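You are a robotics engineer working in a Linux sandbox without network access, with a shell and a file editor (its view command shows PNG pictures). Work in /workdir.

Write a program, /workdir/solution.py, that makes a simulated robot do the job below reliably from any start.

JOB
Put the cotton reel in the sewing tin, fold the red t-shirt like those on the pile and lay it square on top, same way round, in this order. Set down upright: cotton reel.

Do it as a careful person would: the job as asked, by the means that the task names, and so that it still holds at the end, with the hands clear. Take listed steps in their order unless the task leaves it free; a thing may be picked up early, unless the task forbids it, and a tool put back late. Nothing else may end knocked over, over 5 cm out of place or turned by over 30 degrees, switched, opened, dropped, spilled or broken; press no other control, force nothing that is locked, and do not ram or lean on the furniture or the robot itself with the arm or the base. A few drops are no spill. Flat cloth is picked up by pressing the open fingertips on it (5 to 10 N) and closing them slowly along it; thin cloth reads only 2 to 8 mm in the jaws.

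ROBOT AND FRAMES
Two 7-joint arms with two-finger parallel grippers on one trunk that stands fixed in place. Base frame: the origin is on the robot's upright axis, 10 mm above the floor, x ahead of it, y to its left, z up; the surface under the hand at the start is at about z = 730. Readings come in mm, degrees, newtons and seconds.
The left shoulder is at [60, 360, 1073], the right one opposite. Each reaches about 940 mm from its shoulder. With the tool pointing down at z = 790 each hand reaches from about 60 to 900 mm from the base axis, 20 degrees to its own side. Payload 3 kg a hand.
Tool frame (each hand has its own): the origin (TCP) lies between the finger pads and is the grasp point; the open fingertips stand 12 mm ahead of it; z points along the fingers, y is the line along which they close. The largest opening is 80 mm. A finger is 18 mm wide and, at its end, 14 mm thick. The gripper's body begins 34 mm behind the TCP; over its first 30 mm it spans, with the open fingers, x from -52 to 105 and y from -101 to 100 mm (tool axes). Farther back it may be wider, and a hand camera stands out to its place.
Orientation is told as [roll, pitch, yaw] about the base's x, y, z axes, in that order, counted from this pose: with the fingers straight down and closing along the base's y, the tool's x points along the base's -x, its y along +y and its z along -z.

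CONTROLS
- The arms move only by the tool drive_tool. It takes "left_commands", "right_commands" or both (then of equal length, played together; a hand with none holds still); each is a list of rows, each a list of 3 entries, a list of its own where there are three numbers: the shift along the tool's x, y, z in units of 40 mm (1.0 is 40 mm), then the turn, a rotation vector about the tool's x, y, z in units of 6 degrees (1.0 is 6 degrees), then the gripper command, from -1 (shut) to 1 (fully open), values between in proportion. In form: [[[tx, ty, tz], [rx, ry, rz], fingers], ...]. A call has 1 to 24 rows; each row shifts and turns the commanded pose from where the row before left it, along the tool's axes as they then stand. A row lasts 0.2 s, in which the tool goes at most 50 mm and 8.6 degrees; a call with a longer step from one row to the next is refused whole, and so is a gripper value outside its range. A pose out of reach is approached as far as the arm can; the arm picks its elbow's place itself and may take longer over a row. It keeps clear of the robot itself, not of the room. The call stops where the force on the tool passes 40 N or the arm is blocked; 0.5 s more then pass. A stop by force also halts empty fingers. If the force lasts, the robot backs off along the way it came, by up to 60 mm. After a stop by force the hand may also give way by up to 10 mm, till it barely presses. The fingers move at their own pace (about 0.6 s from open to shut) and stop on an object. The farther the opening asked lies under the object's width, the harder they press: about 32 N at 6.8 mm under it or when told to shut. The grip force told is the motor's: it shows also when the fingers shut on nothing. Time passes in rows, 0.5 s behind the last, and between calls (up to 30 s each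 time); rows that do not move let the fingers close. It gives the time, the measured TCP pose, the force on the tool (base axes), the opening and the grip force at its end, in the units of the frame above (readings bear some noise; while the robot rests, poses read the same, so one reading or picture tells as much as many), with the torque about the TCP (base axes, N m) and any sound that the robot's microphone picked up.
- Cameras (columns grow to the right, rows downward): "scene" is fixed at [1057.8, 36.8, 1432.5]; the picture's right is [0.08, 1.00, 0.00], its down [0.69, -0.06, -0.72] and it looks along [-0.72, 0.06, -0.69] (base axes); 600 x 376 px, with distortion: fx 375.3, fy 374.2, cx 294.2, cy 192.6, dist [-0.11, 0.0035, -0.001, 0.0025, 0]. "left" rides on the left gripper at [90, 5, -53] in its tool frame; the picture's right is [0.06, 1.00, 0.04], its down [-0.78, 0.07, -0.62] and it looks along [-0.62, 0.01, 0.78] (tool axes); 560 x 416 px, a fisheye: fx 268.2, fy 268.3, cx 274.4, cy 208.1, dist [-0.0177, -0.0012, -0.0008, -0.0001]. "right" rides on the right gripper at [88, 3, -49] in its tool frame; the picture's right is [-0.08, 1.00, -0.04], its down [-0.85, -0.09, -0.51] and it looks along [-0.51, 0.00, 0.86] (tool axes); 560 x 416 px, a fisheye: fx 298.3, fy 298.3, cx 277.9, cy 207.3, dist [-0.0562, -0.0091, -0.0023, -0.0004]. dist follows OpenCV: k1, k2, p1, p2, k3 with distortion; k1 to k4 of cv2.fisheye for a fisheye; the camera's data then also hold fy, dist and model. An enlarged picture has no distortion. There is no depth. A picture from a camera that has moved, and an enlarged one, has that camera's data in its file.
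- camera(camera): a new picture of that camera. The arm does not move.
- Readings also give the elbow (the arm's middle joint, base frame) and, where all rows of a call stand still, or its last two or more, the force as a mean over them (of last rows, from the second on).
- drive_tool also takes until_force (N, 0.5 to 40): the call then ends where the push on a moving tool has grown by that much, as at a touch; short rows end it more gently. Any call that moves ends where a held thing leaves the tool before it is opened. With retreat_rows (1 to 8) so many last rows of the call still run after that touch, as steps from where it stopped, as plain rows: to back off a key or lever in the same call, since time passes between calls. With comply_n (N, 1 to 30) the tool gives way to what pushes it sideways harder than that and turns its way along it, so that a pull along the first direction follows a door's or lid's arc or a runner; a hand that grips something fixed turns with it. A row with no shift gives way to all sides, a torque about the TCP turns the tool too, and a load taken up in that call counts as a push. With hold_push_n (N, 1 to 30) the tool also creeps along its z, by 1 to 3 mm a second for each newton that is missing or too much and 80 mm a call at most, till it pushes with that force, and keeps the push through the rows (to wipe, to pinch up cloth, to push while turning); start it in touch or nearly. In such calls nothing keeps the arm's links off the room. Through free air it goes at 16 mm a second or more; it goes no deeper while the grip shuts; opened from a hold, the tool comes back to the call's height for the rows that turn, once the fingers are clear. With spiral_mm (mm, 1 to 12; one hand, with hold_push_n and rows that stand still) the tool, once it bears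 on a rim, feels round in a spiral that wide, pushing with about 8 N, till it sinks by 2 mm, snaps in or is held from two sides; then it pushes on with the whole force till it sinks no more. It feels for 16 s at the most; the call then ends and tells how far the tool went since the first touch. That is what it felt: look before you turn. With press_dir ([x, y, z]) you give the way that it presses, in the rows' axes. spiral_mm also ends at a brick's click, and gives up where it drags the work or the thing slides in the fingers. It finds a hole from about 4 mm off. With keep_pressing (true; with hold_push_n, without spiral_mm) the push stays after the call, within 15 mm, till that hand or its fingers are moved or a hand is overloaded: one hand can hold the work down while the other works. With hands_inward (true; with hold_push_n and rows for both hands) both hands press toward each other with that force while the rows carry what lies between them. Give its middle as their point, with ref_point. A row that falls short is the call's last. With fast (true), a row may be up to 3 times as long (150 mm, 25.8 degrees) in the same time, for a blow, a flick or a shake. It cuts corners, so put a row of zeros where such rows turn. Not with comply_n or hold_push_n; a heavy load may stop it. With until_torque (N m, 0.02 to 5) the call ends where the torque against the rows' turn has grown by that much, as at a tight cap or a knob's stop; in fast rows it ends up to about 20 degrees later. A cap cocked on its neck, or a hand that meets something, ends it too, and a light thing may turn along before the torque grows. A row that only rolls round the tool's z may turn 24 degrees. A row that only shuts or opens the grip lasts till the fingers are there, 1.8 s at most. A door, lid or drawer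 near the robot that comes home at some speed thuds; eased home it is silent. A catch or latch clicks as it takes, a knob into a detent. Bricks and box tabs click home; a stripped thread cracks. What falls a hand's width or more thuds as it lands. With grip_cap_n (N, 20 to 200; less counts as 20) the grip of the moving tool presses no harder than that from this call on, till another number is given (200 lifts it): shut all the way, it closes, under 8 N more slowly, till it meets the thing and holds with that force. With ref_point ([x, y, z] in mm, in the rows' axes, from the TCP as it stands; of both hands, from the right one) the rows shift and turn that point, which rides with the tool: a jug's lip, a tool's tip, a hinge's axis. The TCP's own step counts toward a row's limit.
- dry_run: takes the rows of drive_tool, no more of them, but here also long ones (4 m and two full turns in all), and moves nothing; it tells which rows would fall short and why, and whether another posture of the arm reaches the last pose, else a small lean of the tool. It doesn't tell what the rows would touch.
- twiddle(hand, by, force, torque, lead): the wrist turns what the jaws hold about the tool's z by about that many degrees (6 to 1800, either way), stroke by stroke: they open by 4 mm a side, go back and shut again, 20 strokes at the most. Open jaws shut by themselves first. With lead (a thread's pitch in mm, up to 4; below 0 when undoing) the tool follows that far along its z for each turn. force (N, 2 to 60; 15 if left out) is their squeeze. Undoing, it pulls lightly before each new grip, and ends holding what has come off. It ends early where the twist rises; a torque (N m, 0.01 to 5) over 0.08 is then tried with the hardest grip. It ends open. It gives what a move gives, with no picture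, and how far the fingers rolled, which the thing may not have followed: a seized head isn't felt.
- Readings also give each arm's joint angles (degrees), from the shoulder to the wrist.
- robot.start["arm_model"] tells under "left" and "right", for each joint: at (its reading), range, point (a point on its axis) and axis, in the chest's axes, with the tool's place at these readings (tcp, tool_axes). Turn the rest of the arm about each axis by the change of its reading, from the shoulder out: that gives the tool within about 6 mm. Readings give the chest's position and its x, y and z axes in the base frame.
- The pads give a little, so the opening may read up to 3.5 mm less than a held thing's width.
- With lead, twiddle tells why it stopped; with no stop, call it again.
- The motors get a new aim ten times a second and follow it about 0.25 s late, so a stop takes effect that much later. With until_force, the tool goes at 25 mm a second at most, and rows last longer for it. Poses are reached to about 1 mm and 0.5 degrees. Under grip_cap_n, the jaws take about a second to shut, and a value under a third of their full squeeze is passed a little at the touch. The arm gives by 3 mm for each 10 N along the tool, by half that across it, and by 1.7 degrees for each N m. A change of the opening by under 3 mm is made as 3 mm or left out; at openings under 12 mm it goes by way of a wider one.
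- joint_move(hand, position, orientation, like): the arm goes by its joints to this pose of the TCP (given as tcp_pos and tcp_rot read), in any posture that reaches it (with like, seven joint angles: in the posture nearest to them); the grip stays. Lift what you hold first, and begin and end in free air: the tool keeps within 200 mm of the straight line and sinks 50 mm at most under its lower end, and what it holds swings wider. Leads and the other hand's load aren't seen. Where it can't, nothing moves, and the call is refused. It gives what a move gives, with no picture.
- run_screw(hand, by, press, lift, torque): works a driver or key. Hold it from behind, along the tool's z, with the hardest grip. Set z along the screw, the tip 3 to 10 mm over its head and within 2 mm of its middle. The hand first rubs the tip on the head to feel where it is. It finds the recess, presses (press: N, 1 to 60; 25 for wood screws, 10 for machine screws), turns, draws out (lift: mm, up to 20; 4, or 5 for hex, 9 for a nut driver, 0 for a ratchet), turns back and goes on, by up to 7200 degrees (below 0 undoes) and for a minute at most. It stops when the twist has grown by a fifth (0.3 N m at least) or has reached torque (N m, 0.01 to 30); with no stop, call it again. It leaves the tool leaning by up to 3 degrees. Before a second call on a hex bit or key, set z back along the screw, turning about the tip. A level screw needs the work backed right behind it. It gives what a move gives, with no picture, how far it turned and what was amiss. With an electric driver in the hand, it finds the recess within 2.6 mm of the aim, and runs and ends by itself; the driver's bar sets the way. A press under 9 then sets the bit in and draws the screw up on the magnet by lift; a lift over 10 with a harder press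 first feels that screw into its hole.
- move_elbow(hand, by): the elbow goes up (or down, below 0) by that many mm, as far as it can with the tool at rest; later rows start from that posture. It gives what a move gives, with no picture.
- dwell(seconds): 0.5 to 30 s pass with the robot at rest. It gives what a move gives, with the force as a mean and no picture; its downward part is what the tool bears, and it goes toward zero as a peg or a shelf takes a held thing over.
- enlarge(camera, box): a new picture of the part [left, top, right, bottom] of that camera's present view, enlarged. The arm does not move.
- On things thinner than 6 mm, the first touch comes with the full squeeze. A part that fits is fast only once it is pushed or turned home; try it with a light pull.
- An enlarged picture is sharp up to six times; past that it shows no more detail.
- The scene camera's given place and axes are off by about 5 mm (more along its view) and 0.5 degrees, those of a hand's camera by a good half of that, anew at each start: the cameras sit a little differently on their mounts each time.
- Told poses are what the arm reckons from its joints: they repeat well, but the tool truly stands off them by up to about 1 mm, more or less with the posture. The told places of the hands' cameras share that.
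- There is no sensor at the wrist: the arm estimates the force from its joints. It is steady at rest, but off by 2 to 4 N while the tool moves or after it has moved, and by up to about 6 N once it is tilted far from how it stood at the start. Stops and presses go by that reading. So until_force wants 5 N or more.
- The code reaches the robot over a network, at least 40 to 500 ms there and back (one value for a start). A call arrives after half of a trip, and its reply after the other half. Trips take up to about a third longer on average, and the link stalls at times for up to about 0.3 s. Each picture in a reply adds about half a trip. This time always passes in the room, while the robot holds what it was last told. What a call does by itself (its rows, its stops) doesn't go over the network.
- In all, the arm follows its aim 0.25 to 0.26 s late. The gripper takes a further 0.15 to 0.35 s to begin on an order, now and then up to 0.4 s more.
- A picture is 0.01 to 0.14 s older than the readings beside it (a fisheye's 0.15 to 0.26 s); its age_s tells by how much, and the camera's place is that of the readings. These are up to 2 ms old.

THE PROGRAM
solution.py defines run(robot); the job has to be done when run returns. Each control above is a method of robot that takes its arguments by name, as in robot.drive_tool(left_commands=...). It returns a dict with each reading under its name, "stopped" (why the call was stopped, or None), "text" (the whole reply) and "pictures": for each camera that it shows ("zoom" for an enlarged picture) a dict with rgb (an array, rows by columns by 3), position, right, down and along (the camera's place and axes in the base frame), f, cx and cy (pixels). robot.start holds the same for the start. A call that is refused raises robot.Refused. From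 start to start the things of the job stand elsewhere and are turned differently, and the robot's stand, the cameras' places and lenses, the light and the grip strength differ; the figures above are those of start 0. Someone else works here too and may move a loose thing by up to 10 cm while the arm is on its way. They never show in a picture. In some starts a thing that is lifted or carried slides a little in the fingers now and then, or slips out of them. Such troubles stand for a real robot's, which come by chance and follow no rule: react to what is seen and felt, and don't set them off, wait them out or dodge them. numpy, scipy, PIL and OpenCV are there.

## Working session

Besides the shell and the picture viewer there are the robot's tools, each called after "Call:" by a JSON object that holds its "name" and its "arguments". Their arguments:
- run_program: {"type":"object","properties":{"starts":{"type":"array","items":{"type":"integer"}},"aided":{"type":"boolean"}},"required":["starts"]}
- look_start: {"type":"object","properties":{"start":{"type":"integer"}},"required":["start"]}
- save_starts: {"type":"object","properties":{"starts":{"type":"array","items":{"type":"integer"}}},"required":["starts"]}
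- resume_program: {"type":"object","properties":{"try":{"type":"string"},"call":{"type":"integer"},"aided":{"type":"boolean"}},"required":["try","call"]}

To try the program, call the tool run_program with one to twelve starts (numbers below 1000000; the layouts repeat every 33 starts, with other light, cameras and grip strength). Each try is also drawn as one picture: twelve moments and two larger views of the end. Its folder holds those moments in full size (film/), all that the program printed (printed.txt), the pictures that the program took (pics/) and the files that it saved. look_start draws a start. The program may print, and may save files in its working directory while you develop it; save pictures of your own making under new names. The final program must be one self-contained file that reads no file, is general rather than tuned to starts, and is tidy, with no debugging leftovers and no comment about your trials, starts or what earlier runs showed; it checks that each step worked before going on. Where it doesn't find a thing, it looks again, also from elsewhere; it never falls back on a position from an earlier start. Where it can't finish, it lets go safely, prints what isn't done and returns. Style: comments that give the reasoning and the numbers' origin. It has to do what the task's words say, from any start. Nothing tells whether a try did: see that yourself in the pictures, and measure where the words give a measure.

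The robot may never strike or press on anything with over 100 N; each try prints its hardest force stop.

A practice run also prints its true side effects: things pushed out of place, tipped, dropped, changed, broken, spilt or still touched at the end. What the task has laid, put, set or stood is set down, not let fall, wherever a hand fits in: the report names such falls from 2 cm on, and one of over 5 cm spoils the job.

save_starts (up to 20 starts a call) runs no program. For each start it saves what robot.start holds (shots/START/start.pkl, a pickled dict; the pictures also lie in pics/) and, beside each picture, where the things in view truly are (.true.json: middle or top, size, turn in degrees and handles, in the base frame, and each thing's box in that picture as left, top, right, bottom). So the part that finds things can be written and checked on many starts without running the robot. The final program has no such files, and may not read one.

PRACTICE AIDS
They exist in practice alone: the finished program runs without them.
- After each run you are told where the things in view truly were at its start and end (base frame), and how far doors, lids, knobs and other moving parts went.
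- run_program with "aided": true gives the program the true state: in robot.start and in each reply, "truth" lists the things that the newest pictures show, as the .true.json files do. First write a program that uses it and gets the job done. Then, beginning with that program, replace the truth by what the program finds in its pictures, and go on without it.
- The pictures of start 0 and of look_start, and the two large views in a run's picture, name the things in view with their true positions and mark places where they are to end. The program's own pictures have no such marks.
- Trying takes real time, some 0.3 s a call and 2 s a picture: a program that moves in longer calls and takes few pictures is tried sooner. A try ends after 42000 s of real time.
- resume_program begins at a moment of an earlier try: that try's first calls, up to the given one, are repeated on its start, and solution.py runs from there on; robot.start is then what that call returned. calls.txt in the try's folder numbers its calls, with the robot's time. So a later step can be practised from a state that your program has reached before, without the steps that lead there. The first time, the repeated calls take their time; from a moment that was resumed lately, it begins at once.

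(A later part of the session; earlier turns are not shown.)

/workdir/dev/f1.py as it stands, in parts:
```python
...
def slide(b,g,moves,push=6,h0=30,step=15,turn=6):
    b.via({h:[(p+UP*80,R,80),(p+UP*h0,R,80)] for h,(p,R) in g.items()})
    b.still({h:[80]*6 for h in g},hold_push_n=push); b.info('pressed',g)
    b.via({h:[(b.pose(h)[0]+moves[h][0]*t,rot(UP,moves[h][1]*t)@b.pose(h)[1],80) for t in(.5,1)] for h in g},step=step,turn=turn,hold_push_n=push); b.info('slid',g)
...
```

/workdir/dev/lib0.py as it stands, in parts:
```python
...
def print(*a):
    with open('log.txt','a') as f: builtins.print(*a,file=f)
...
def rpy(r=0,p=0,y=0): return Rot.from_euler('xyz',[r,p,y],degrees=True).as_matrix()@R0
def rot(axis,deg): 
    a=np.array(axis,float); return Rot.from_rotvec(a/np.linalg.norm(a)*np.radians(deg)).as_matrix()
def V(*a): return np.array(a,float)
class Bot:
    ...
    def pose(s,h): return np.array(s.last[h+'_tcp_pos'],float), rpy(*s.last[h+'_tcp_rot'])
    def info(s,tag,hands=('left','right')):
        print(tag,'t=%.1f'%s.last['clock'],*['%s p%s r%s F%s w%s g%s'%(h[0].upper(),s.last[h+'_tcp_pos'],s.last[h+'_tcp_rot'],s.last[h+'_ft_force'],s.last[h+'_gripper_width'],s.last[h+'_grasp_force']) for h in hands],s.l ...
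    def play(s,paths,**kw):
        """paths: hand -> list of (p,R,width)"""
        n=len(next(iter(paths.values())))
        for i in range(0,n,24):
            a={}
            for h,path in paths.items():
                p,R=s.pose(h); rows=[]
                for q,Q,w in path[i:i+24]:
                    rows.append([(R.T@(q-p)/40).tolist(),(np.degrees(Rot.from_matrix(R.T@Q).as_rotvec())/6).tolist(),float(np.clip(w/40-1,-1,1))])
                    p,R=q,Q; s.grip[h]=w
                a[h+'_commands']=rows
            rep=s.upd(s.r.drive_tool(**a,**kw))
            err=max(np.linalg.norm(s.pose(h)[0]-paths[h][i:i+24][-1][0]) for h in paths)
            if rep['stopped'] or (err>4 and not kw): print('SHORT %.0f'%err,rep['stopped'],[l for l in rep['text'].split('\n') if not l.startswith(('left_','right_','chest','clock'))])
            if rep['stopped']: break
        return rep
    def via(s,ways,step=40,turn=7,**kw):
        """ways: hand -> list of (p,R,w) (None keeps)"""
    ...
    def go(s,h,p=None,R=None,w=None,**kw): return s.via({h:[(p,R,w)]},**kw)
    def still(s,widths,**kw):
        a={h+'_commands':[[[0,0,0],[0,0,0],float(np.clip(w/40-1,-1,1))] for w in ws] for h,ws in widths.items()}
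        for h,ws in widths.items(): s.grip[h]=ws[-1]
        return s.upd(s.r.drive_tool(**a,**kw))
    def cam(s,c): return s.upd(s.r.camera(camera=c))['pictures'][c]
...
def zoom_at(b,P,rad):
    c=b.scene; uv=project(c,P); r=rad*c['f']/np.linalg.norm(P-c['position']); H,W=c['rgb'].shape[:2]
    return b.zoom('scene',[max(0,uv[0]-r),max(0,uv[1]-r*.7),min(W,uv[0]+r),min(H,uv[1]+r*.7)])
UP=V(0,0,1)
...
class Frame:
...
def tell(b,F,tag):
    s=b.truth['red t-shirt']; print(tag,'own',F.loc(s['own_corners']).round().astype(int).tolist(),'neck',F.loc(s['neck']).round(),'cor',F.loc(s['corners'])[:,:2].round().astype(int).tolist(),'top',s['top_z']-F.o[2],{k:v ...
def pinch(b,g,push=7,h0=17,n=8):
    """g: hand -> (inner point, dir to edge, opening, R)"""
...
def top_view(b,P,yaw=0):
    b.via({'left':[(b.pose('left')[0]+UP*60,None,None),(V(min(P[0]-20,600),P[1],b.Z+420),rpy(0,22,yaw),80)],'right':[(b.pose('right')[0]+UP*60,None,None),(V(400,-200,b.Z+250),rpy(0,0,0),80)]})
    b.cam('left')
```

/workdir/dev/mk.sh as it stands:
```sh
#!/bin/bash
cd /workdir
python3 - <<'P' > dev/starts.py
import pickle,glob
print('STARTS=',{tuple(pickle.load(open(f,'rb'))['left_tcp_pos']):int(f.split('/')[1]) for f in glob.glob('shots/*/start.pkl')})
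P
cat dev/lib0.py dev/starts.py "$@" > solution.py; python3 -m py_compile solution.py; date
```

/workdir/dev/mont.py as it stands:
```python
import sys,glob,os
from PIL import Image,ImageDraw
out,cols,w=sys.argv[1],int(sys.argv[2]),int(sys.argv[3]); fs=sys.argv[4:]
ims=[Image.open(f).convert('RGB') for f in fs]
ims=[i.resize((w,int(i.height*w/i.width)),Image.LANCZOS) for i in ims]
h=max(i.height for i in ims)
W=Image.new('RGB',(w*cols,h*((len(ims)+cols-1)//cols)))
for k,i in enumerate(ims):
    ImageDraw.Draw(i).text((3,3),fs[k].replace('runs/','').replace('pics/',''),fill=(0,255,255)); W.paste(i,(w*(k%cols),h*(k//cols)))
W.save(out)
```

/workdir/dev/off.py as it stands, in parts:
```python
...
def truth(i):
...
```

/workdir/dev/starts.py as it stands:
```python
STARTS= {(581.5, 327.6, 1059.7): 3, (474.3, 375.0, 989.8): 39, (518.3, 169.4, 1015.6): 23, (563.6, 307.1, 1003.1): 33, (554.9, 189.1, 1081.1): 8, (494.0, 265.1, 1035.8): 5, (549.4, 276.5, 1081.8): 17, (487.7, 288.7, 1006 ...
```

```bash
cd /workdir; for i in 2 35 31 20 1 34; do echo == $i; grep -E 'SHORT|^fold|back|^[0-9]' runs/006_start$i/log.txt | cut -c1-330 | sed "s/{'lies.*//"; done; python3 dev/mont.py pics/a.png 4 450 $(for i in 2 31 1 34; do ls runs/006_start$i/pics/*.png | tail -4; done)
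```

```text
== 2
SHORT 32 None ['left hand out of reach, approached as far as the arm can: row 9 (row 9: the arm is stretched; short by 16.0 mm and 0.0 degrees)', "left joints allow a turn about the tool's z of: [230.0, -100.0]", "right joints allow a turn about the tool's z of: [140.0, -280.0]"]
fold1 own [[0, -165, 14], [-20, 76, 5], [362, 189, 4], [375, -75, 14]] neck [472. -81.   2.] cor [[362, 189], [-20, 76], [-3, -217], [460, -203]] top 23.0 
fold1 own [[7, -61, 14], [0, 182, 5], [387, 274, 4], [386, 10, 14]] neck [483.  -1.   2.] cor [[387, 274], [0, 182], [1, -112], [464, -122]] top 23.0 
SHORT 6 None ["left joints allow a turn about the tool's z of: [250.0, -110.0]", "right joints allow a turn about the tool's z of: [140.0, -290.0]"]
fold2 own [[3, -65, 14], [2, 16, 17], [386, -63, 18], [378, -10, 12]] neck [476. -24.   2.] cor [[470, 80], [-3, 80], [-6, -116], [454, -146]] top 32.0 
fold2 own [[8, -47, 14], [6, 34, 17], [391, -41, 18], [382, 12, 12]] neck [481.   0.   2.] cor [[473, 104], [0, 98], [0, -98], [460, -122]] top 32.0 
back 135
fold3 own [[345, -54, 7], [343, 35, 9], [269, -50, 15], [260, 5, 12]] neck [356. -10.   2.] cor [[351, 96], [118, 102], [122, -114], [333, -131]] top 37.0 
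485.2225134372711
== 35
fold1 own [[2, -161, 12], [-8, 77, 4], [377, 181, 4], [365, -64, 10]] neck [477. -92.   2.] cor [[377, 181], [-8, 77], [4, -218], [467, -199]] top 18.0 
fold1 own [[3, -56, 12], [0, 182, 4], [388, 274, 4], [369, 30, 10]] neck [479.  -1.   2.] cor [[388, 274], [0, 182], [3, -114], [467, -107]] top 18.0 
fold2 own [[-1, -60, 13], [0, 37, 14], [371, -51, 12], [364, 20, 8]] neck [475. -11.   2.] cor [[468, 91], [-3, 90], [-2, -117], [464, -117]] top 29.0 
fold2 own [[2, -47, 13], [3, 51, 14], [374, -40, 12], [366, 32, 8]] neck [478.  -0.   2.] cor [[471, 102], [0, 104], [0, -104], [466, -106]] top 29.0 
back 145
SHORT 15 stopped in row 14 (left hand): the force on the tool passed its limit at 45 N (the readings are from after the stop) (hand on the other arm); the commanded pose is now the measured one ["left joints allow a turn about the tool's z of: [330.0, -130.0]", "right joints allow a turn about the tool's z of: [140.0, -280.0]", 
SHORT 234 None ['left hand out of reach, approached as far as the arm can: row 2 (row 2: joint 4 at its end (1 is at the shoulder); short by 9.0 mm and 0.0 degrees)', "left joints allow a turn about the tool's z of: [70.0, -20.0]", "right joints allow a turn about the tool's z of: [110.0, -290.0]", 'stops so far: 1, the hardest 
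SHORT 405 None ["left hand out of reach, approached as far as the arm can: row 1 (row 1: the arm would meet the robot's body; short by 37.0 mm and 0.0 degrees)", "left joints allow a turn about the tool's z of: [70.0, -20.0]", "right joints allow a turn about the tool's z of: [100.0, -290.0]", 'stops so far: 1, the hardest at 45
SHORT 54 None ["left hand out of reach, approached as far as the arm can: row 2 (row 2: the arm would meet the robot's body; short by 11.0 mm and 0.0 degrees)", "left joints allow a turn about the tool's z of: [70.0, -20.0]", "right joints allow a turn about the tool's z of: [90.0, -290.0]", 'stops so far: 1, the hardest at 45 N
SHORT 507 None ['left hand out of reach, approached as far as the arm can: row 1 (row 1: joint 4 at its end (1 is at the shoulder); short by 30.0 mm and 0.0 degrees)', "left joints allow a turn about the tool's z of: [70.0, -20.0]", "right joints allow a turn about the tool's z of: [90.0, -290.0]", 'stops so far: 1, the hardest 
fold3 own [[-117, -62, -32], [-97, 49, -45], [236, -30, 12], [228, 41, 8]] neck [341.  13.   2.] cor [[329, 114], [-99, 101], [-119, -113], [332, -93]] top 28.0 
428.9416334629059
== 31
SHORT 4 None ["left joints allow a turn about the tool's z of: [240.0, -100.0]", "right joints allow a turn about the tool's z of: [130.0, -290.0]"]
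fold1 own [[4, -149, 16], [-1, 97, 4], [384, 190, 3], [376, -66, 11]] neck [482. -85.   1.] cor [[384, 190], [-1, 97], [0, -201], [468, -198]] top 22.0 
fold1 own [[4, -64, 16], [0, 182, 4], [385, 274, 3], [376, 18, 11]] neck [482.  -1.   1.] cor [[385, 274], [0, 182], [0, -117], [468, -115]] top 22.0 
fold2 own [[2, -70, 16], [7, 32, 14], [374, -42, 16], [370, 6, 9]] neck [478.  -8.   1.] cor [[468, 95], [-4, 92], [-2, -122], [463, -123]] top 32.0 
fold2 own [[4, -55, 16], [11, 47, 14], [377, -32, 16], [374, 16, 9]] neck [481.   0.   1.] cor [[473, 103], [1, 107], [-1, -107], [465, -114]] top 32.0 
back 155
fold3 own [[331, -66, 12], [318, 55, 9], [240, -46, 16], [233, 7, 10]] neck [337. -13.   1.] cor [[334, 93], [98, 102], [104, -115], [318, -128]] top 40.0 
580.5619299411774
== 20
SHORT 5 None ["left joints allow a turn about the tool's z of: [250.0, -120.0]", "right joints allow a turn about the tool's z of: [120.0, -300.0]"]
fold1 own [[1, -253, 6], [-51, 100, 3], [319, 250, 3], [386, -291, 4]] neck [451.  -9.   1.] cor [[319, 250], [-51, 100], [1, -253], [386, -291]] top 13.0 
fold1 own [[-1, -174, 6], [0, 182, 3], [388, 274, 3], [373, -271, 4]] neck [481.  -1.   1.] cor [[388, 274], [0, 182], [-1, -174], [373, -271]] top 13.0 
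SHORT 54 None ["right hand out of reach, approached as far as the arm can: row 15 (row 15: the arm would meet the robot's body; short by 7.0 mm and 0.0 degrees)", "left joints allow a turn about the tool's z of: [20.0, -130.0]", "right joints allow a turn about the tool's z of: [0.0, -20.0]"]
fold2 own [[-1, -174, 6], [0, 182, 3], [388, 274, 3], [373, -271, 4]] neck [481.  -1.   1.] cor [[388, 274], [0, 182], [-1, -174], [373, -271]] top 13.0 
fold2 own [[1, -178, 6], [-1, 178, 3], [386, 274, 3], [377, -271, 4]] neck [481.   0.   1.] cor [[386, 274], [-1, 178], [1, -178], [377, -271]] top 13.0 
back 140
SHORT 128 None ["left hand out of reach, approached as far as the arm can: row 13 (row 13: the arm would meet the robot's body; short by 6.0 mm and 1.0 degrees)", "left joints allow a turn about the tool's z of: [0.0, -110.0]", "right joints allow a turn about the tool's z of: [140.0, -220.0]"]
SHORT 138 stopped in row 1 (left hand): the arm was blocked; the commanded pose is now the measured one ["left joints allow a turn about the tool's z of: [0.0, -120.0]", "right joints allow a turn about the tool's z of: [140.0, -220.0]", 'stops so far: 1', 'stopped in row 1 (left hand): the arm was blocked; the commanded pose is
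SHORT 191 None ["left hand out of reach, approached as far as the arm can: row 1 (row 1: the arm would meet the robot's body; short by 12.0 mm and 1.0 degrees)", "left joints allow a turn about the tool's z of: [0.0, -100.0]", "right joints allow a turn about the tool's z of: [140.0, -220.0]", 'stops so far: 1']
fold3 own [[1, -178, 6], [-1, 178, 3], [386, 274, 3], [377, -271, 4]] neck [481.   0.   1.] cor [[386, 274], [-1, 178], [1, -178], [377, -271]] top 13.0 
174.61914229393005
== 1
SHORT 5 None ["left joints allow a turn about the tool's z of: [230.0, -110.0]", "right joints allow a turn about the tool's z of: [120.0, -300.0]"]
fold1 own [[2, -162, 10], [-11, 78, 2], [374, 181, 3], [375, -80, 12]] neck [477. -92.   2.] cor [[374, 181], [-11, 78], [-2, -216], [465, -207]] top 25.0 
fold1 own [[6, -58, 10], [0, 182, 2], [388, 274, 3], [382, 13, 12]] neck [483.  -1.   2.] cor [[388, 274], [0, 182], [1, -112], [468, -116]] top 25.0 
SHORT 4 None ["left joints allow a turn about the tool's z of: [240.0, -120.0]", "right joints allow a turn about the tool's z of: [130.0, -310.0]"]
fold2 own [[3, -56, 11], [6, 34, 15], [383, -59, 17], [374, -5, 9]] neck [476. -22.   2.] cor [[476, 73], [1, 97], [-5, -109], [456, -137]] top 36.0 
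fold2 own [[7, -50, 11], [7, 40, 15], [387, -39, 17], [376, 14, 9]] neck [478.   0.   2.] cor [[475, 96], [-1, 103], [1, -103], [462, -115]] top 36.0 
back 0
fold3 own [[469, -55, 6], [414, -4, 42], [394, -41, 10], [379, 14, 11]] neck [478.   0.   2.] cor [[471, 102], [244, 104], [245, -108], [472, -108]] top 44.0 
412.15249586105347
== 34
SHORT 7 None ["left joints allow a turn about the tool's z of: [230.0, -110.0]", "right joints allow a turn about the tool's z of: [120.0, -300.0]"]
fold1 own [[4, -157, 10], [-12, 77, 2], [372, 181, 2], [372, -69, 11]] neck [475. -92.   2.] cor [[372, 181], [-12, 77], [-1, -211], [464, -204]] top 23.0 
fold1 own [[8, -53, 10], [0, 182, 2], [387, 274, 2], [379, 24, 11]] neck [481.  -2.   2.] cor [[387, 274], [0, 182], [2, -106], [467, -114]] top 23.0 
SHORT 5 None ["left joints allow a turn about the tool's z of: [240.0, -120.0]", "right joints allow a turn about the tool's z of: [130.0, -310.0]"]
fold2 own [[6, -47, 10], [6, 30, 14], [373, -68, 11], [374, 5, 9]] neck [474. -23.   2.] cor [[471, 78], [-1, 95], [-3, -100], [453, -135]] top 23.0 
fold2 own [[9, -45, 10], [7, 33, 14], [377, -49, 11], [375, 23, 9]] neck [477.   0.   2.] cor [[469, 101], [-3, 98], [3, -98], [460, -113]] top 23.0 
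back 100
fold3 own [[378, -44, 7], [381, 38, 5], [297, -45, 9], [292, 24, 8]] neck [392.   2.   2.] cor [[384, 105], [153, 104], [162, -111], [378, -113]] top 43.0 
564.7967956066132
```

View /workdir/pics/a.png

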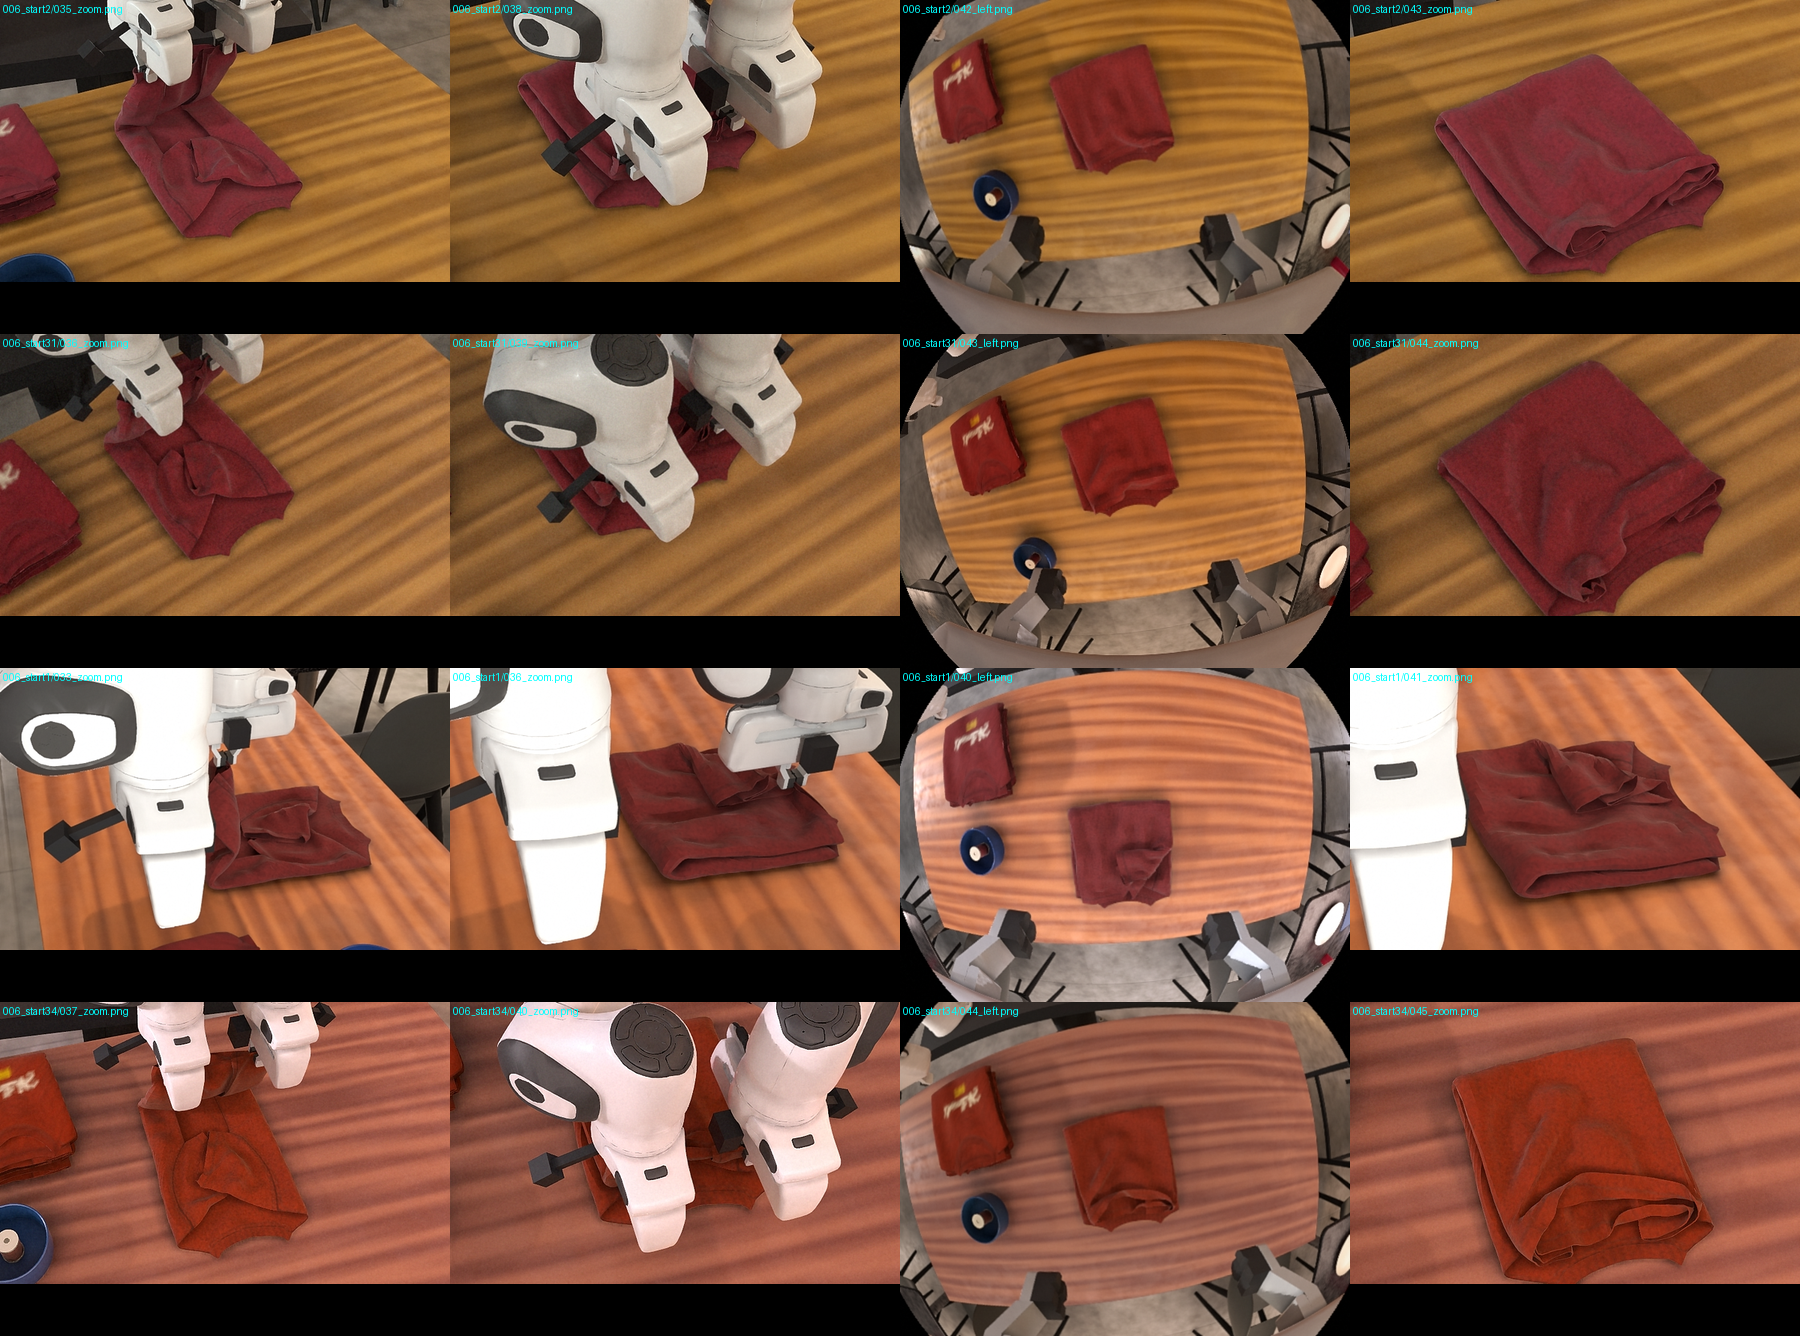

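```bash
cd /workdir; cat >> dev/f1.py <<'EOF'
def packet_frame(b):
    s=b.truth['red t-shirt']; C=np.array(s['corners']); n=np.array(s['neck']); C=C[np.argsort(-np.linalg.norm(C-n,axis=1))]; o=C.mean(0); o[2]=b.Z
    return Frame(o,C[2:].mean(0)-C[:2].mean(0))
def pile_frame(b):
    t=b.truth['folded red t-shirt']; y=np.radians(t['yaw']+90)
    return Frame(V(*t['centre'][:2],t['foot_top_z'][1]),V(np.cos(y),np.sin(y),0))
EOF
cat > dev/e4.py <<'EOF'
def run(robot):
    b=Bot(robot); t0=time.time()
    b.scene=b.cam('scene'); b.Z=b.truth['sewing tin']['foot_top_z'][0]
    F=packet_frame(b); tell(b,F,'p0'); G=pile_frame(b)
    b.go('right',V(400,-300,b.Z+250))
    slide(b,{'left':(F(0,0),rpy(0,0,F.yaw+45))},{'left':(V(-30,0,0),-180)},h0=35)
    zoom_at(b,F(0,0),250)
    top_view(b,F(0,0)); zoom_at(b,F(0,0),250); tell(b,F,'p1'); F=packet_frame(b); tell(b,F,'p1'); print(F.yaw)
    F=Frame(F.o,-F.u); S={'right':-1,'left':1}; bite=45; c0=78
    pinch(b,{h:(F(-115+bite,s*c0),-F.u,bite+22,rpy(0,0,F.yaw-90*s)) for h,s in S.items()},h0=28,push=9)
    b.cam('left'); b.cam('right'); zoom_at(b,F(0,0),250)
    b.via({h:[(F(-60,s*c0,60),None,None),(F(0,s*c0,170),None,None),(F(80,s*c0,240),None,None),(F(80,s*c0,330),None,None)] for h,s in S.items()},step=25); b.info('up')
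    zoom_at(b,F(0,0,150),300)
    b.via({h:[(G(-112,s*c0,260),rpy(0,0,G.yaw-90*s),None),(G(-112,s*c0,210),None,None)] for h,s in S.items()},step=25); b.info('over')
    zoom_at(b,G(0,0,100),300); tell(b,G,'hang')
    b.via({h:[(G(-112+205*np.sin(t),s*c0,25+185*np.cos(t)),rot(G.v,20*t/1.57)@rpy(0,0,G.yaw-90*s),None) for t in np.linspace(0,1.57,13)[1:]] for h,s in S.items()},step=30); b.info('laid')
    zoom_at(b,G(0,0,0),250); b.cam('left'); tell(b,G,'laid')
    b.via({h:[(None,None,40),(b.pose(h)[0]+G.u*30+UP*5,None,None),(b.pose(h)[0]+G.u*40+UP*70,None,None)] for h in S},step=15)
    b.via({'left':[(V(500,200,1000),rpy(),80)],'right':[(G(0,0,280),rpy(0,22,G.yaw),80)]}); b.cam('right'); zoom_at(b,G(0,0,0),250); tell(b,G,'end')
    print(time.time()-t0)
EOF
sed -i "s/'chest','clock'))\])/'chest','clock','left joints','right joints','stop'))])/" dev/lib0.py; dev/mk.sh dev/f1.py dev/e4.py
```

```text
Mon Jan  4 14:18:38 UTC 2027
```

Call:
{"name": "resume_program", "arguments": {"try": "runs/006_start2", "call": 32, "aided": true}}

```text
start 2: the program ran to its end; ended at 116 s after 26 calls; force stops 0; side effects: none; picture: runs/007_start2/film.png
truly, at the start (base frame, mm): cotton reel middle [467.0, -39.0, 757.0], turned 13.0 degrees; sewing tin top [766.0, -201.0, 738.0], turned 34.0 degrees; red t-shirt middle [571.0, 245.0, 737.0], its own corners (two of the hem, then the upper outer ends) [[368.0, 1.0, 736.0], [272.0, 352.0, 737.0], [621.0, 543.0, 737.0], [766.0, 14.0, 737.0]], the middle of its top edge [787.0, 304.0, 736.0], 100% lying open; folded red t-shirt middle [491.0, -264.0, 786.0], turned -76.0 degrees; folded red t-shirt middle [491.0, -259.0, 765.0], turned -74.0 degrees; folded red t-shirt middle [500.0, -265.0, 745.0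], turned -77.0 degrees; sewing tin middle [766.0, -201.0, 757.0], turned 34.0 degrees
truly, at the end (base frame, mm): cotton reel middle [767.0, -202.0, 760.0], turned 13.0 degrees; sewing tin top [766.0, -201.0, 738.0], turned 34.0 degrees; red t-shirt middle [489.0, -85.0, 767.0], its own corners (two of the hem, then the upper outer ends) [[373.0, -57.0, 751.0], [466.0, -163.0, 825.0], [428.0, -92.0, 752.0], [475.0, -28.0, 735.0]], the middle of its top edge [509.0, -192.0, 798.0], 21% lying open; folded red t-shirt middle [491.0, -264.0, 786.0], turned -76.0 degrees; folded red t-shirt middle [491.0, -259.0, 765.0], turned -74.0 degrees; folded red t-shirt middle [500.0, -265.0, 745.0], turned -77.0 degrees; sewing tin middle [766.0, -201.0, 757.0], turned 34.0 degrees
```

```bash
cd /workdir; cat runs/007_start2/log.txt | cut -c1-230; python3 dev/mont.py pics/a.png 4 450 $(ls runs/007_start2/pics/*.png | tail -12)
```

```text
p0 own [[117, -35, 7], [110, 53, 9], [40, -36, 15], [28, 18, 12]] neck [125.   9.   2.] cor [[114, 114], [-119, 107], [-104, -107], [109, -114]] top 37.0 {'lies_open': 0.31}
pressed t=78.7 L p[564.0, 112.6, 763.4] r[0.0, -0.1, 59.3] F[0.0, 1.1, 3.4] w80.0 g0.1 
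slid t=86.2 L p[533.2, 113.4, 755.1] r[0.0, -0.1, -120.7] F[1.1, 1.2, 6.8] w79.8 g0.0 
p1 own [[-145, -17, 6], [-100, -95, 8], [-83, 20, 11], [-47, -24, 12]] neck [-135.  -65.    2.] cor [[6, 151], [-182, 48], [-72, -151], [126, -28]] top 43.0 {'lies_open': 0.31}
p1 own [[110, -39, 6], [111, 51, 8], [38, -39, 11], [29, 17, 12]] neck [126.   8.   2.] cor [[-105, -107], [109, -113], [115, 113], [-118, 107]] top 43.0 {'lies_open': 0.31}
-135.09051458427925
pre t=96.1 R p[513.8, -19.5, 761.2] r[0.3, -0.1, 134.6] F[-0.2, 1.0, 0.4] w68.0 g0.1 L p[403.2, 92.0, 762.1] r[0.0, 0.1, -44.9] F[0.0, 0.4, 1.2] w67.0 g0.4 
pinched t=99.9 R p[537.9, 4.1, 754.3] r[0.2, 0.0, 134.7] F[-3.2, -1.1, 9.6] w5.8 g15.5 L p[426.1, 114.2, 754.0] r[0.3, 0.0, -45.2] F[-2.8, -2.4, 9.9] w6.5 g8.2 
SHORT 6 None []
up t=104.5 L p[536.3, 224.0, 1059.5] r[0.2, 0.3, -45.2] F[0.9, 1.4, -1.6] w4.5 g20.5 R p[643.5, 110.7, 1059.8] r[0.5, -0.1, 134.8] F[-2.2, 1.3, -2.6] w5.5 g15.3 
SHORT 272 None ['left hand out of reach, approached as far as the arm can: row 11 (row 11: the arm would meet the other arm; short by 5.0 mm and 0.0 degrees)']
over t=107.6 L p[452.2, 9.0, 1058.8] r[-0.1, -0.1, -59.9] F[0.5, 1.1, -0.2] w4.5 g21.4 R p[522.5, -128.3, 1057.1] r[-0.1, -0.2, 119.4] F[-1.0, 1.5, -1.6] w5.5 g15.3 
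hang own [[11, 250, 256], [49, 139, 259], [0, 149, 132], [47, 234, -58]] neck [ 72.  81. 125.] cor [[27, 286], [-40, 249], [76, 67], [139, 95]] top 275.0 {'lies_open': 0.13}
SHORT 312 None ['left hand out of reach, approached as far as the arm can: row 1 (row 1: the arm would meet the other arm; short by 22.0 mm and 1.0 degrees)']
laid t=108.5 L p[451.3, 5.1, 1057.5] r[-0.2, -0.1, -60.3] F[-0.5, 1.3, 0.0] w4.5 g21.1 R p[511.9, -154.1, 1051.8] r[0.1, 0.1, 117.7] F[-1.0, 1.6, -1.3] w5.5 g15.6 
laid own [[8, 246, 255], [32, 118, 253], [-10, 130, 125], [37, 234, -58]] neck [ 61.  68. 119.] cor [[24, 283], [-48, 241], [63, 48], [128, 83]] top 272.0 {'lies_open': 0.14}
end own [[-64, 229, -45], [0, 104, 29], [-20, 182, -44], [42, 233, -61]] neck [35. 66.  2.] cor [[-14, 322], [-69, 229], [16, 45], [167, 131]] top 55.0 {'lies_open': 0.21}
316.5671319961548
```

View /workdir/pics/a.png

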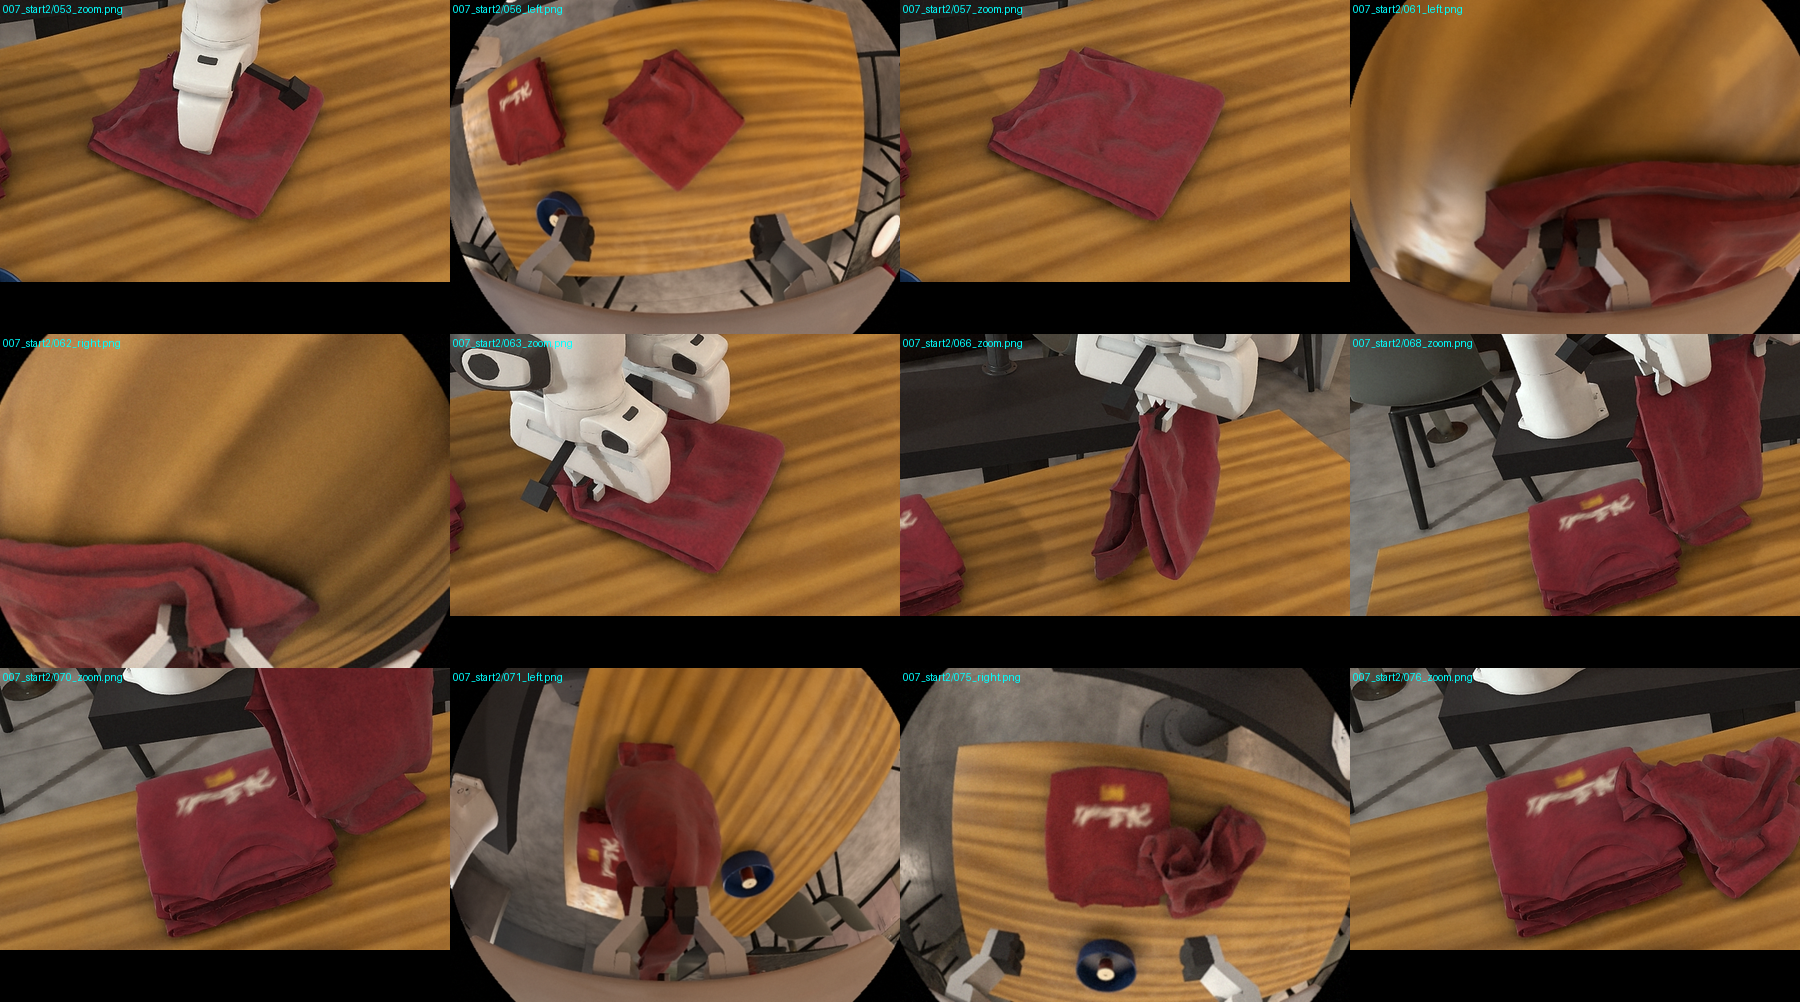

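```bash
cd /workdir; grep pinched runs/006_start2/log.txt | cut -c1-200; sed -n 32,42p runs/007_start2/calls.txt | tr '\n' ';'; cat >> dev/f1.py <<'EOF'
def scoop(b,g,push=8,h0=28,n=14,hs=7.5,wmin=12,lean=None):
    """g: hand -> (inner point, dir to edge, opening, R)"""
    def pose(h,c,w):
        p,d,w0,R=g[h]; th=np.degrees(np.arcsin(hs/(max(w,wmin)+14))); T=rot(np.cross(UP,d),th)
        return c+T@(d*max(w,wmin)/2+UP*12),T@R
    b.via({h:[(*pose(h,p+UP*z,w),w) for z in(60,h0,h0-12)] for h,(p,d,w,R) in g.items()})
    b.still({h:[g[h][2]]*5 for h in g},hold_push_n=push)
    b.info('pre',g)
    paths={}
    for h,(p,d,w,R) in g.items():
        c=b.pose(h)[0]-pose(h,0*UP,w)[0]
        paths[h]=[(*pose(h,c,w*(1-np.clip((i-1.5)/n,0,1))),w*max(0,1-i/n)) for i in range(1,n+3)]
    b.play(paths,hold_push_n=push); b.info('pinched',g)
EOF
cat > dev/e5.py <<'EOF'
def run(robot):
    b=Bot(robot); t0=time.time()
    b.scene=b.cam('scene'); b.Z=b.truth['sewing tin']['foot_top_z'][0]
    F=packet_frame(b); tell(b,F,'p0'); G=pile_frame(b)
    F=Frame(F.o,-F.u); S={'right':-1,'left':1}; bite=38; c0=82
    scoop(b,{h:(F(-115+bite,s*c0),-F.u,bite+22,rpy(0,0,F.yaw-90*s)) for h,s in S.items()})
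    b.cam('left'); b.cam('right')
    def RR(F,s,t=0,l=12): return rot(F.v,t)@rot(F.u,-s*l)@rpy(0,0,F.yaw-90*s)
    b.via({h:[(F(-60,s*c0,70),RR(F,s,0,5),None)] for h,s in S.items()},step=20); b.cam('left'); b.cam('right')
    b.via({h:[(F(0,s*c0,170),RR(F,s),None),(F(60,s*c0,240),None,None),(F(60,s*c0,320),None,None)] for h,s in S.items()},step=25); b.info('up')
    zoom_at(b,F(0,0,180),250)
    b.via({h:[(G(-112,s*c0,260),RR(G,s),None),(G(-112,s*c0,210),None,None)] for h,s in S.items()},step=25); b.info('over')
    zoom_at(b,G(0,0,100),300); tell(b,G,'hang')
    b.via({h:[(G(-112+205*np.sin(t),s*c0,25+185*np.cos(t)),RR(G,s,30*t/1.57),None) for t in np.linspace(0,1.57,13)[1:]] for h,s in S.items()},step=30); b.info('laid')
    zoom_at(b,G(0,0,0),250); b.cam('left'); tell(b,G,'laid')
    b.still({h:[45] for h in S}); b.cam('left')
    b.via({h:[(b.pose(h)[0]+G.u*20+UP*15,None,None),(b.pose(h)[0]+G.u*20+UP*70,None,None)] for h in S},step=15); b.cam('left')
    b.via({'left':[(V(500,200,1000),rpy(),80)],'right':[(G(0,0,230),rpy(0,22,G.yaw),80)]}); b.cam('right'); zoom_at(b,G(0,0,0),220); tell(b,G,'end')
    print(time.time()-t0)
EOF
dev/mk.sh dev/f1.py dev/e5.py
```

```text
pinched t=20.6 R p[380.5, 27.8, 748.6] r[0.4, 0.0, 15.2] F[-0.4, -2.8, 6.1] w4.2 g17.7 L p[735.7, 39.6, 749.1] r[0.0, -0.5, -8.9] F[-1.7, -1.5, 7.3] w3.0 g13.5 
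pinched t=40.5 R p[304.1, 231.9, 749.0] r[0.3, -0.3, 18.1] F[-2.1, 3.3, 6.9] w5.0 g13.8 L p[608.9, 413.9, 748.8] r[-0.2, 0.1, 42.2] F[-2.7, 3.9, 6.7] w3.0 g8.5 
pinched t=57.4 R p[384.5, -9.4, 750.4] r[-0.3, 0.0, 107.9] F[-4.4, -3.1, 7.5] w3.5 g20.5 L p[338.6, 132.2, 750.9] r[0.0, 0.1, -72.6] F[-3.6, 2.6, 7.5] w3.5 g20.9 
32 72.5 s enlarge;33 72.7 s camera;34 73.9 s drive_tool;35 76.9 s drive_tool;36 78.7 s drive_tool;37 84.2 s drive_tool;38 86.2 s drive_tool;39 86.2 s enlarge;40 90.9 s drive_tool;41 91.0 s camera;42 91.1 s enlarge;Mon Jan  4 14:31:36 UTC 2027
```

Call:
{"name": "resume_program", "arguments": {"try": "runs/007_start2", "call": 42, "aided": true}}

```text
start 2: the program ran to its end; ended at 123 s after 23 calls; force stops 0; side effects: none; picture: runs/008_start2/film.png
truly, at the start (base frame, mm): cotton reel middle [467.0, -39.0, 757.0], turned 13.0 degrees; sewing tin top [766.0, -201.0, 738.0], turned 34.0 degrees; red t-shirt middle [571.0, 245.0, 737.0], its own corners (two of the hem, then the upper outer ends) [[368.0, 1.0, 736.0], [272.0, 352.0, 737.0], [621.0, 543.0, 737.0], [766.0, 14.0, 737.0]], the middle of its top edge [787.0, 304.0, 736.0], 100% lying open; folded red t-shirt middle [491.0, -264.0, 786.0], turned -76.0 degrees; folded red t-shirt middle [491.0, -259.0, 765.0], turned -74.0 degrees; folded red t-shirt middle [500.0, -265.0, 745.0], turned -77.0 degrees; sewing tin middle [766.0, -201.0, 757.0], turned 34.0 degrees
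truly, at the end (base frame, mm): cotton reel middle [767.0, -202.0, 760.0], turned 13.0 degrees; sewing tin top [766.0, -201.0, 738.0], turned 34.0 degrees; red t-shirt middle [491.0, -296.0, 818.0], its own corners (two of the hem, then the upper outer ends) [[604.0, -185.0, 821.0], [618.0, -289.0, 813.0], [512.0, -223.0, 827.0], [494.0, -287.0, 816.0]], the middle of its top edge [570.0, -338.0, 845.0], 26% lying open; folded red t-shirt middle [491.0, -264.0, 786.0], turned -76.0 degrees; folded red t-shirt middle [491.0, -259.0, 765.0], turned -74.0 degrees; folded red t-shirt middle [500.0, -265.0, 745.0], turned -77.0 degrees; sewing tin middle [766.0, -201.0, 757.0], turned 34.0 degrees
```

```bash
cd /workdir; r=$(ls -d runs/* | tail -1); cat $r/log.txt | cut -c1-230; python3 dev/mont.py pics/a.png 4 450 $(ls $r/pics/*.png | tail -12)
```

```text
p0 own [[110, -39, 6], [111, 51, 8], [38, -39, 11], [29, 17, 12]] neck [126.   8.   2.] cor [[-105, -107], [109, -113], [115, 113], [-118, 107]] top 43.0 {'lies_open': 0.31}
pre t=97.9 R p[513.7, -25.6, 751.3] r[-5.8, 0.2, 134.8] F[-1.5, 0.3, 6.2] w60.0 g0.0 L p[397.9, 91.5, 753.6] r[6.0, 0.1, -45.1] F[-2.1, 2.3, 3.3] w61.0 g0.0 
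pinched t=102.5 R p[529.2, -10.1, 752.6] r[-16.4, -0.2, 134.8] F[-3.1, -0.9, 7.5] w7.0 g11.9 L p[414.1, 106.3, 753.1] r[16.3, -0.1, -45.2] F[-2.9, -1.4, 7.0] w5.0 g21.2 
up t=107.4 L p[516.7, 210.5, 1054.0] r[0.0, -12.2, -45.2] F[-0.4, 0.0, 0.5] w4.5 g21.2 R p[631.5, 94.4, 1054.0] r[-0.2, -11.9, 135.0] F[0.0, 0.7, -2.2] w6.5 g11.3 
over t=112.7 L p[362.6, -211.6, 1006.0] r[-0.2, -12.3, -76.0] F[0.6, 3.1, 2.1] w4.5 g21.2 R p[402.7, -371.4, 1005.5] r[0.2, -12.0, 104.5] F[-0.5, -0.2, -0.7] w6.5 g11.0 
hang own [[-129, 51, 220], [-124, -51, 219], [-172, 2, 115], [-108, -31, 90]] neck [-135.  -83.  171.] cor [[-113, 94], [-156, 67], [-188, -110], [-40, -107]] top 230.0 {'lies_open': 0.13}
laid t=115.8 L p[561.4, -160.8, 823.0] r[-30.3, -10.4, -69.9] F[0.1, 2.4, 1.2] w4.5 g20.8 R p[602.7, -322.0, 822.6] r[30.4, -10.6, 97.4] F[-0.3, 0.6, 0.2] w6.5 g11.3 
laid own [[81, 55, 44], [97, -51, 41], [31, 36, 33], [-2, -21, 20]] neck [ 65. -85.  37.] cor [[97, 92], [-129, 18], [-48, -129], [104, -105]] top 58.0 {'lies_open': 0.24}
end own [[129, 49, 25], [117, -55, 17], [30, 35, 31], [-3, -23, 20]] neck [ 59. -91.  49.] cor [[127, 92], [-130, 18], [-56, -133], [106, -117]] top 57.0 {'lies_open': 0.26}
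317.6397144794464
```

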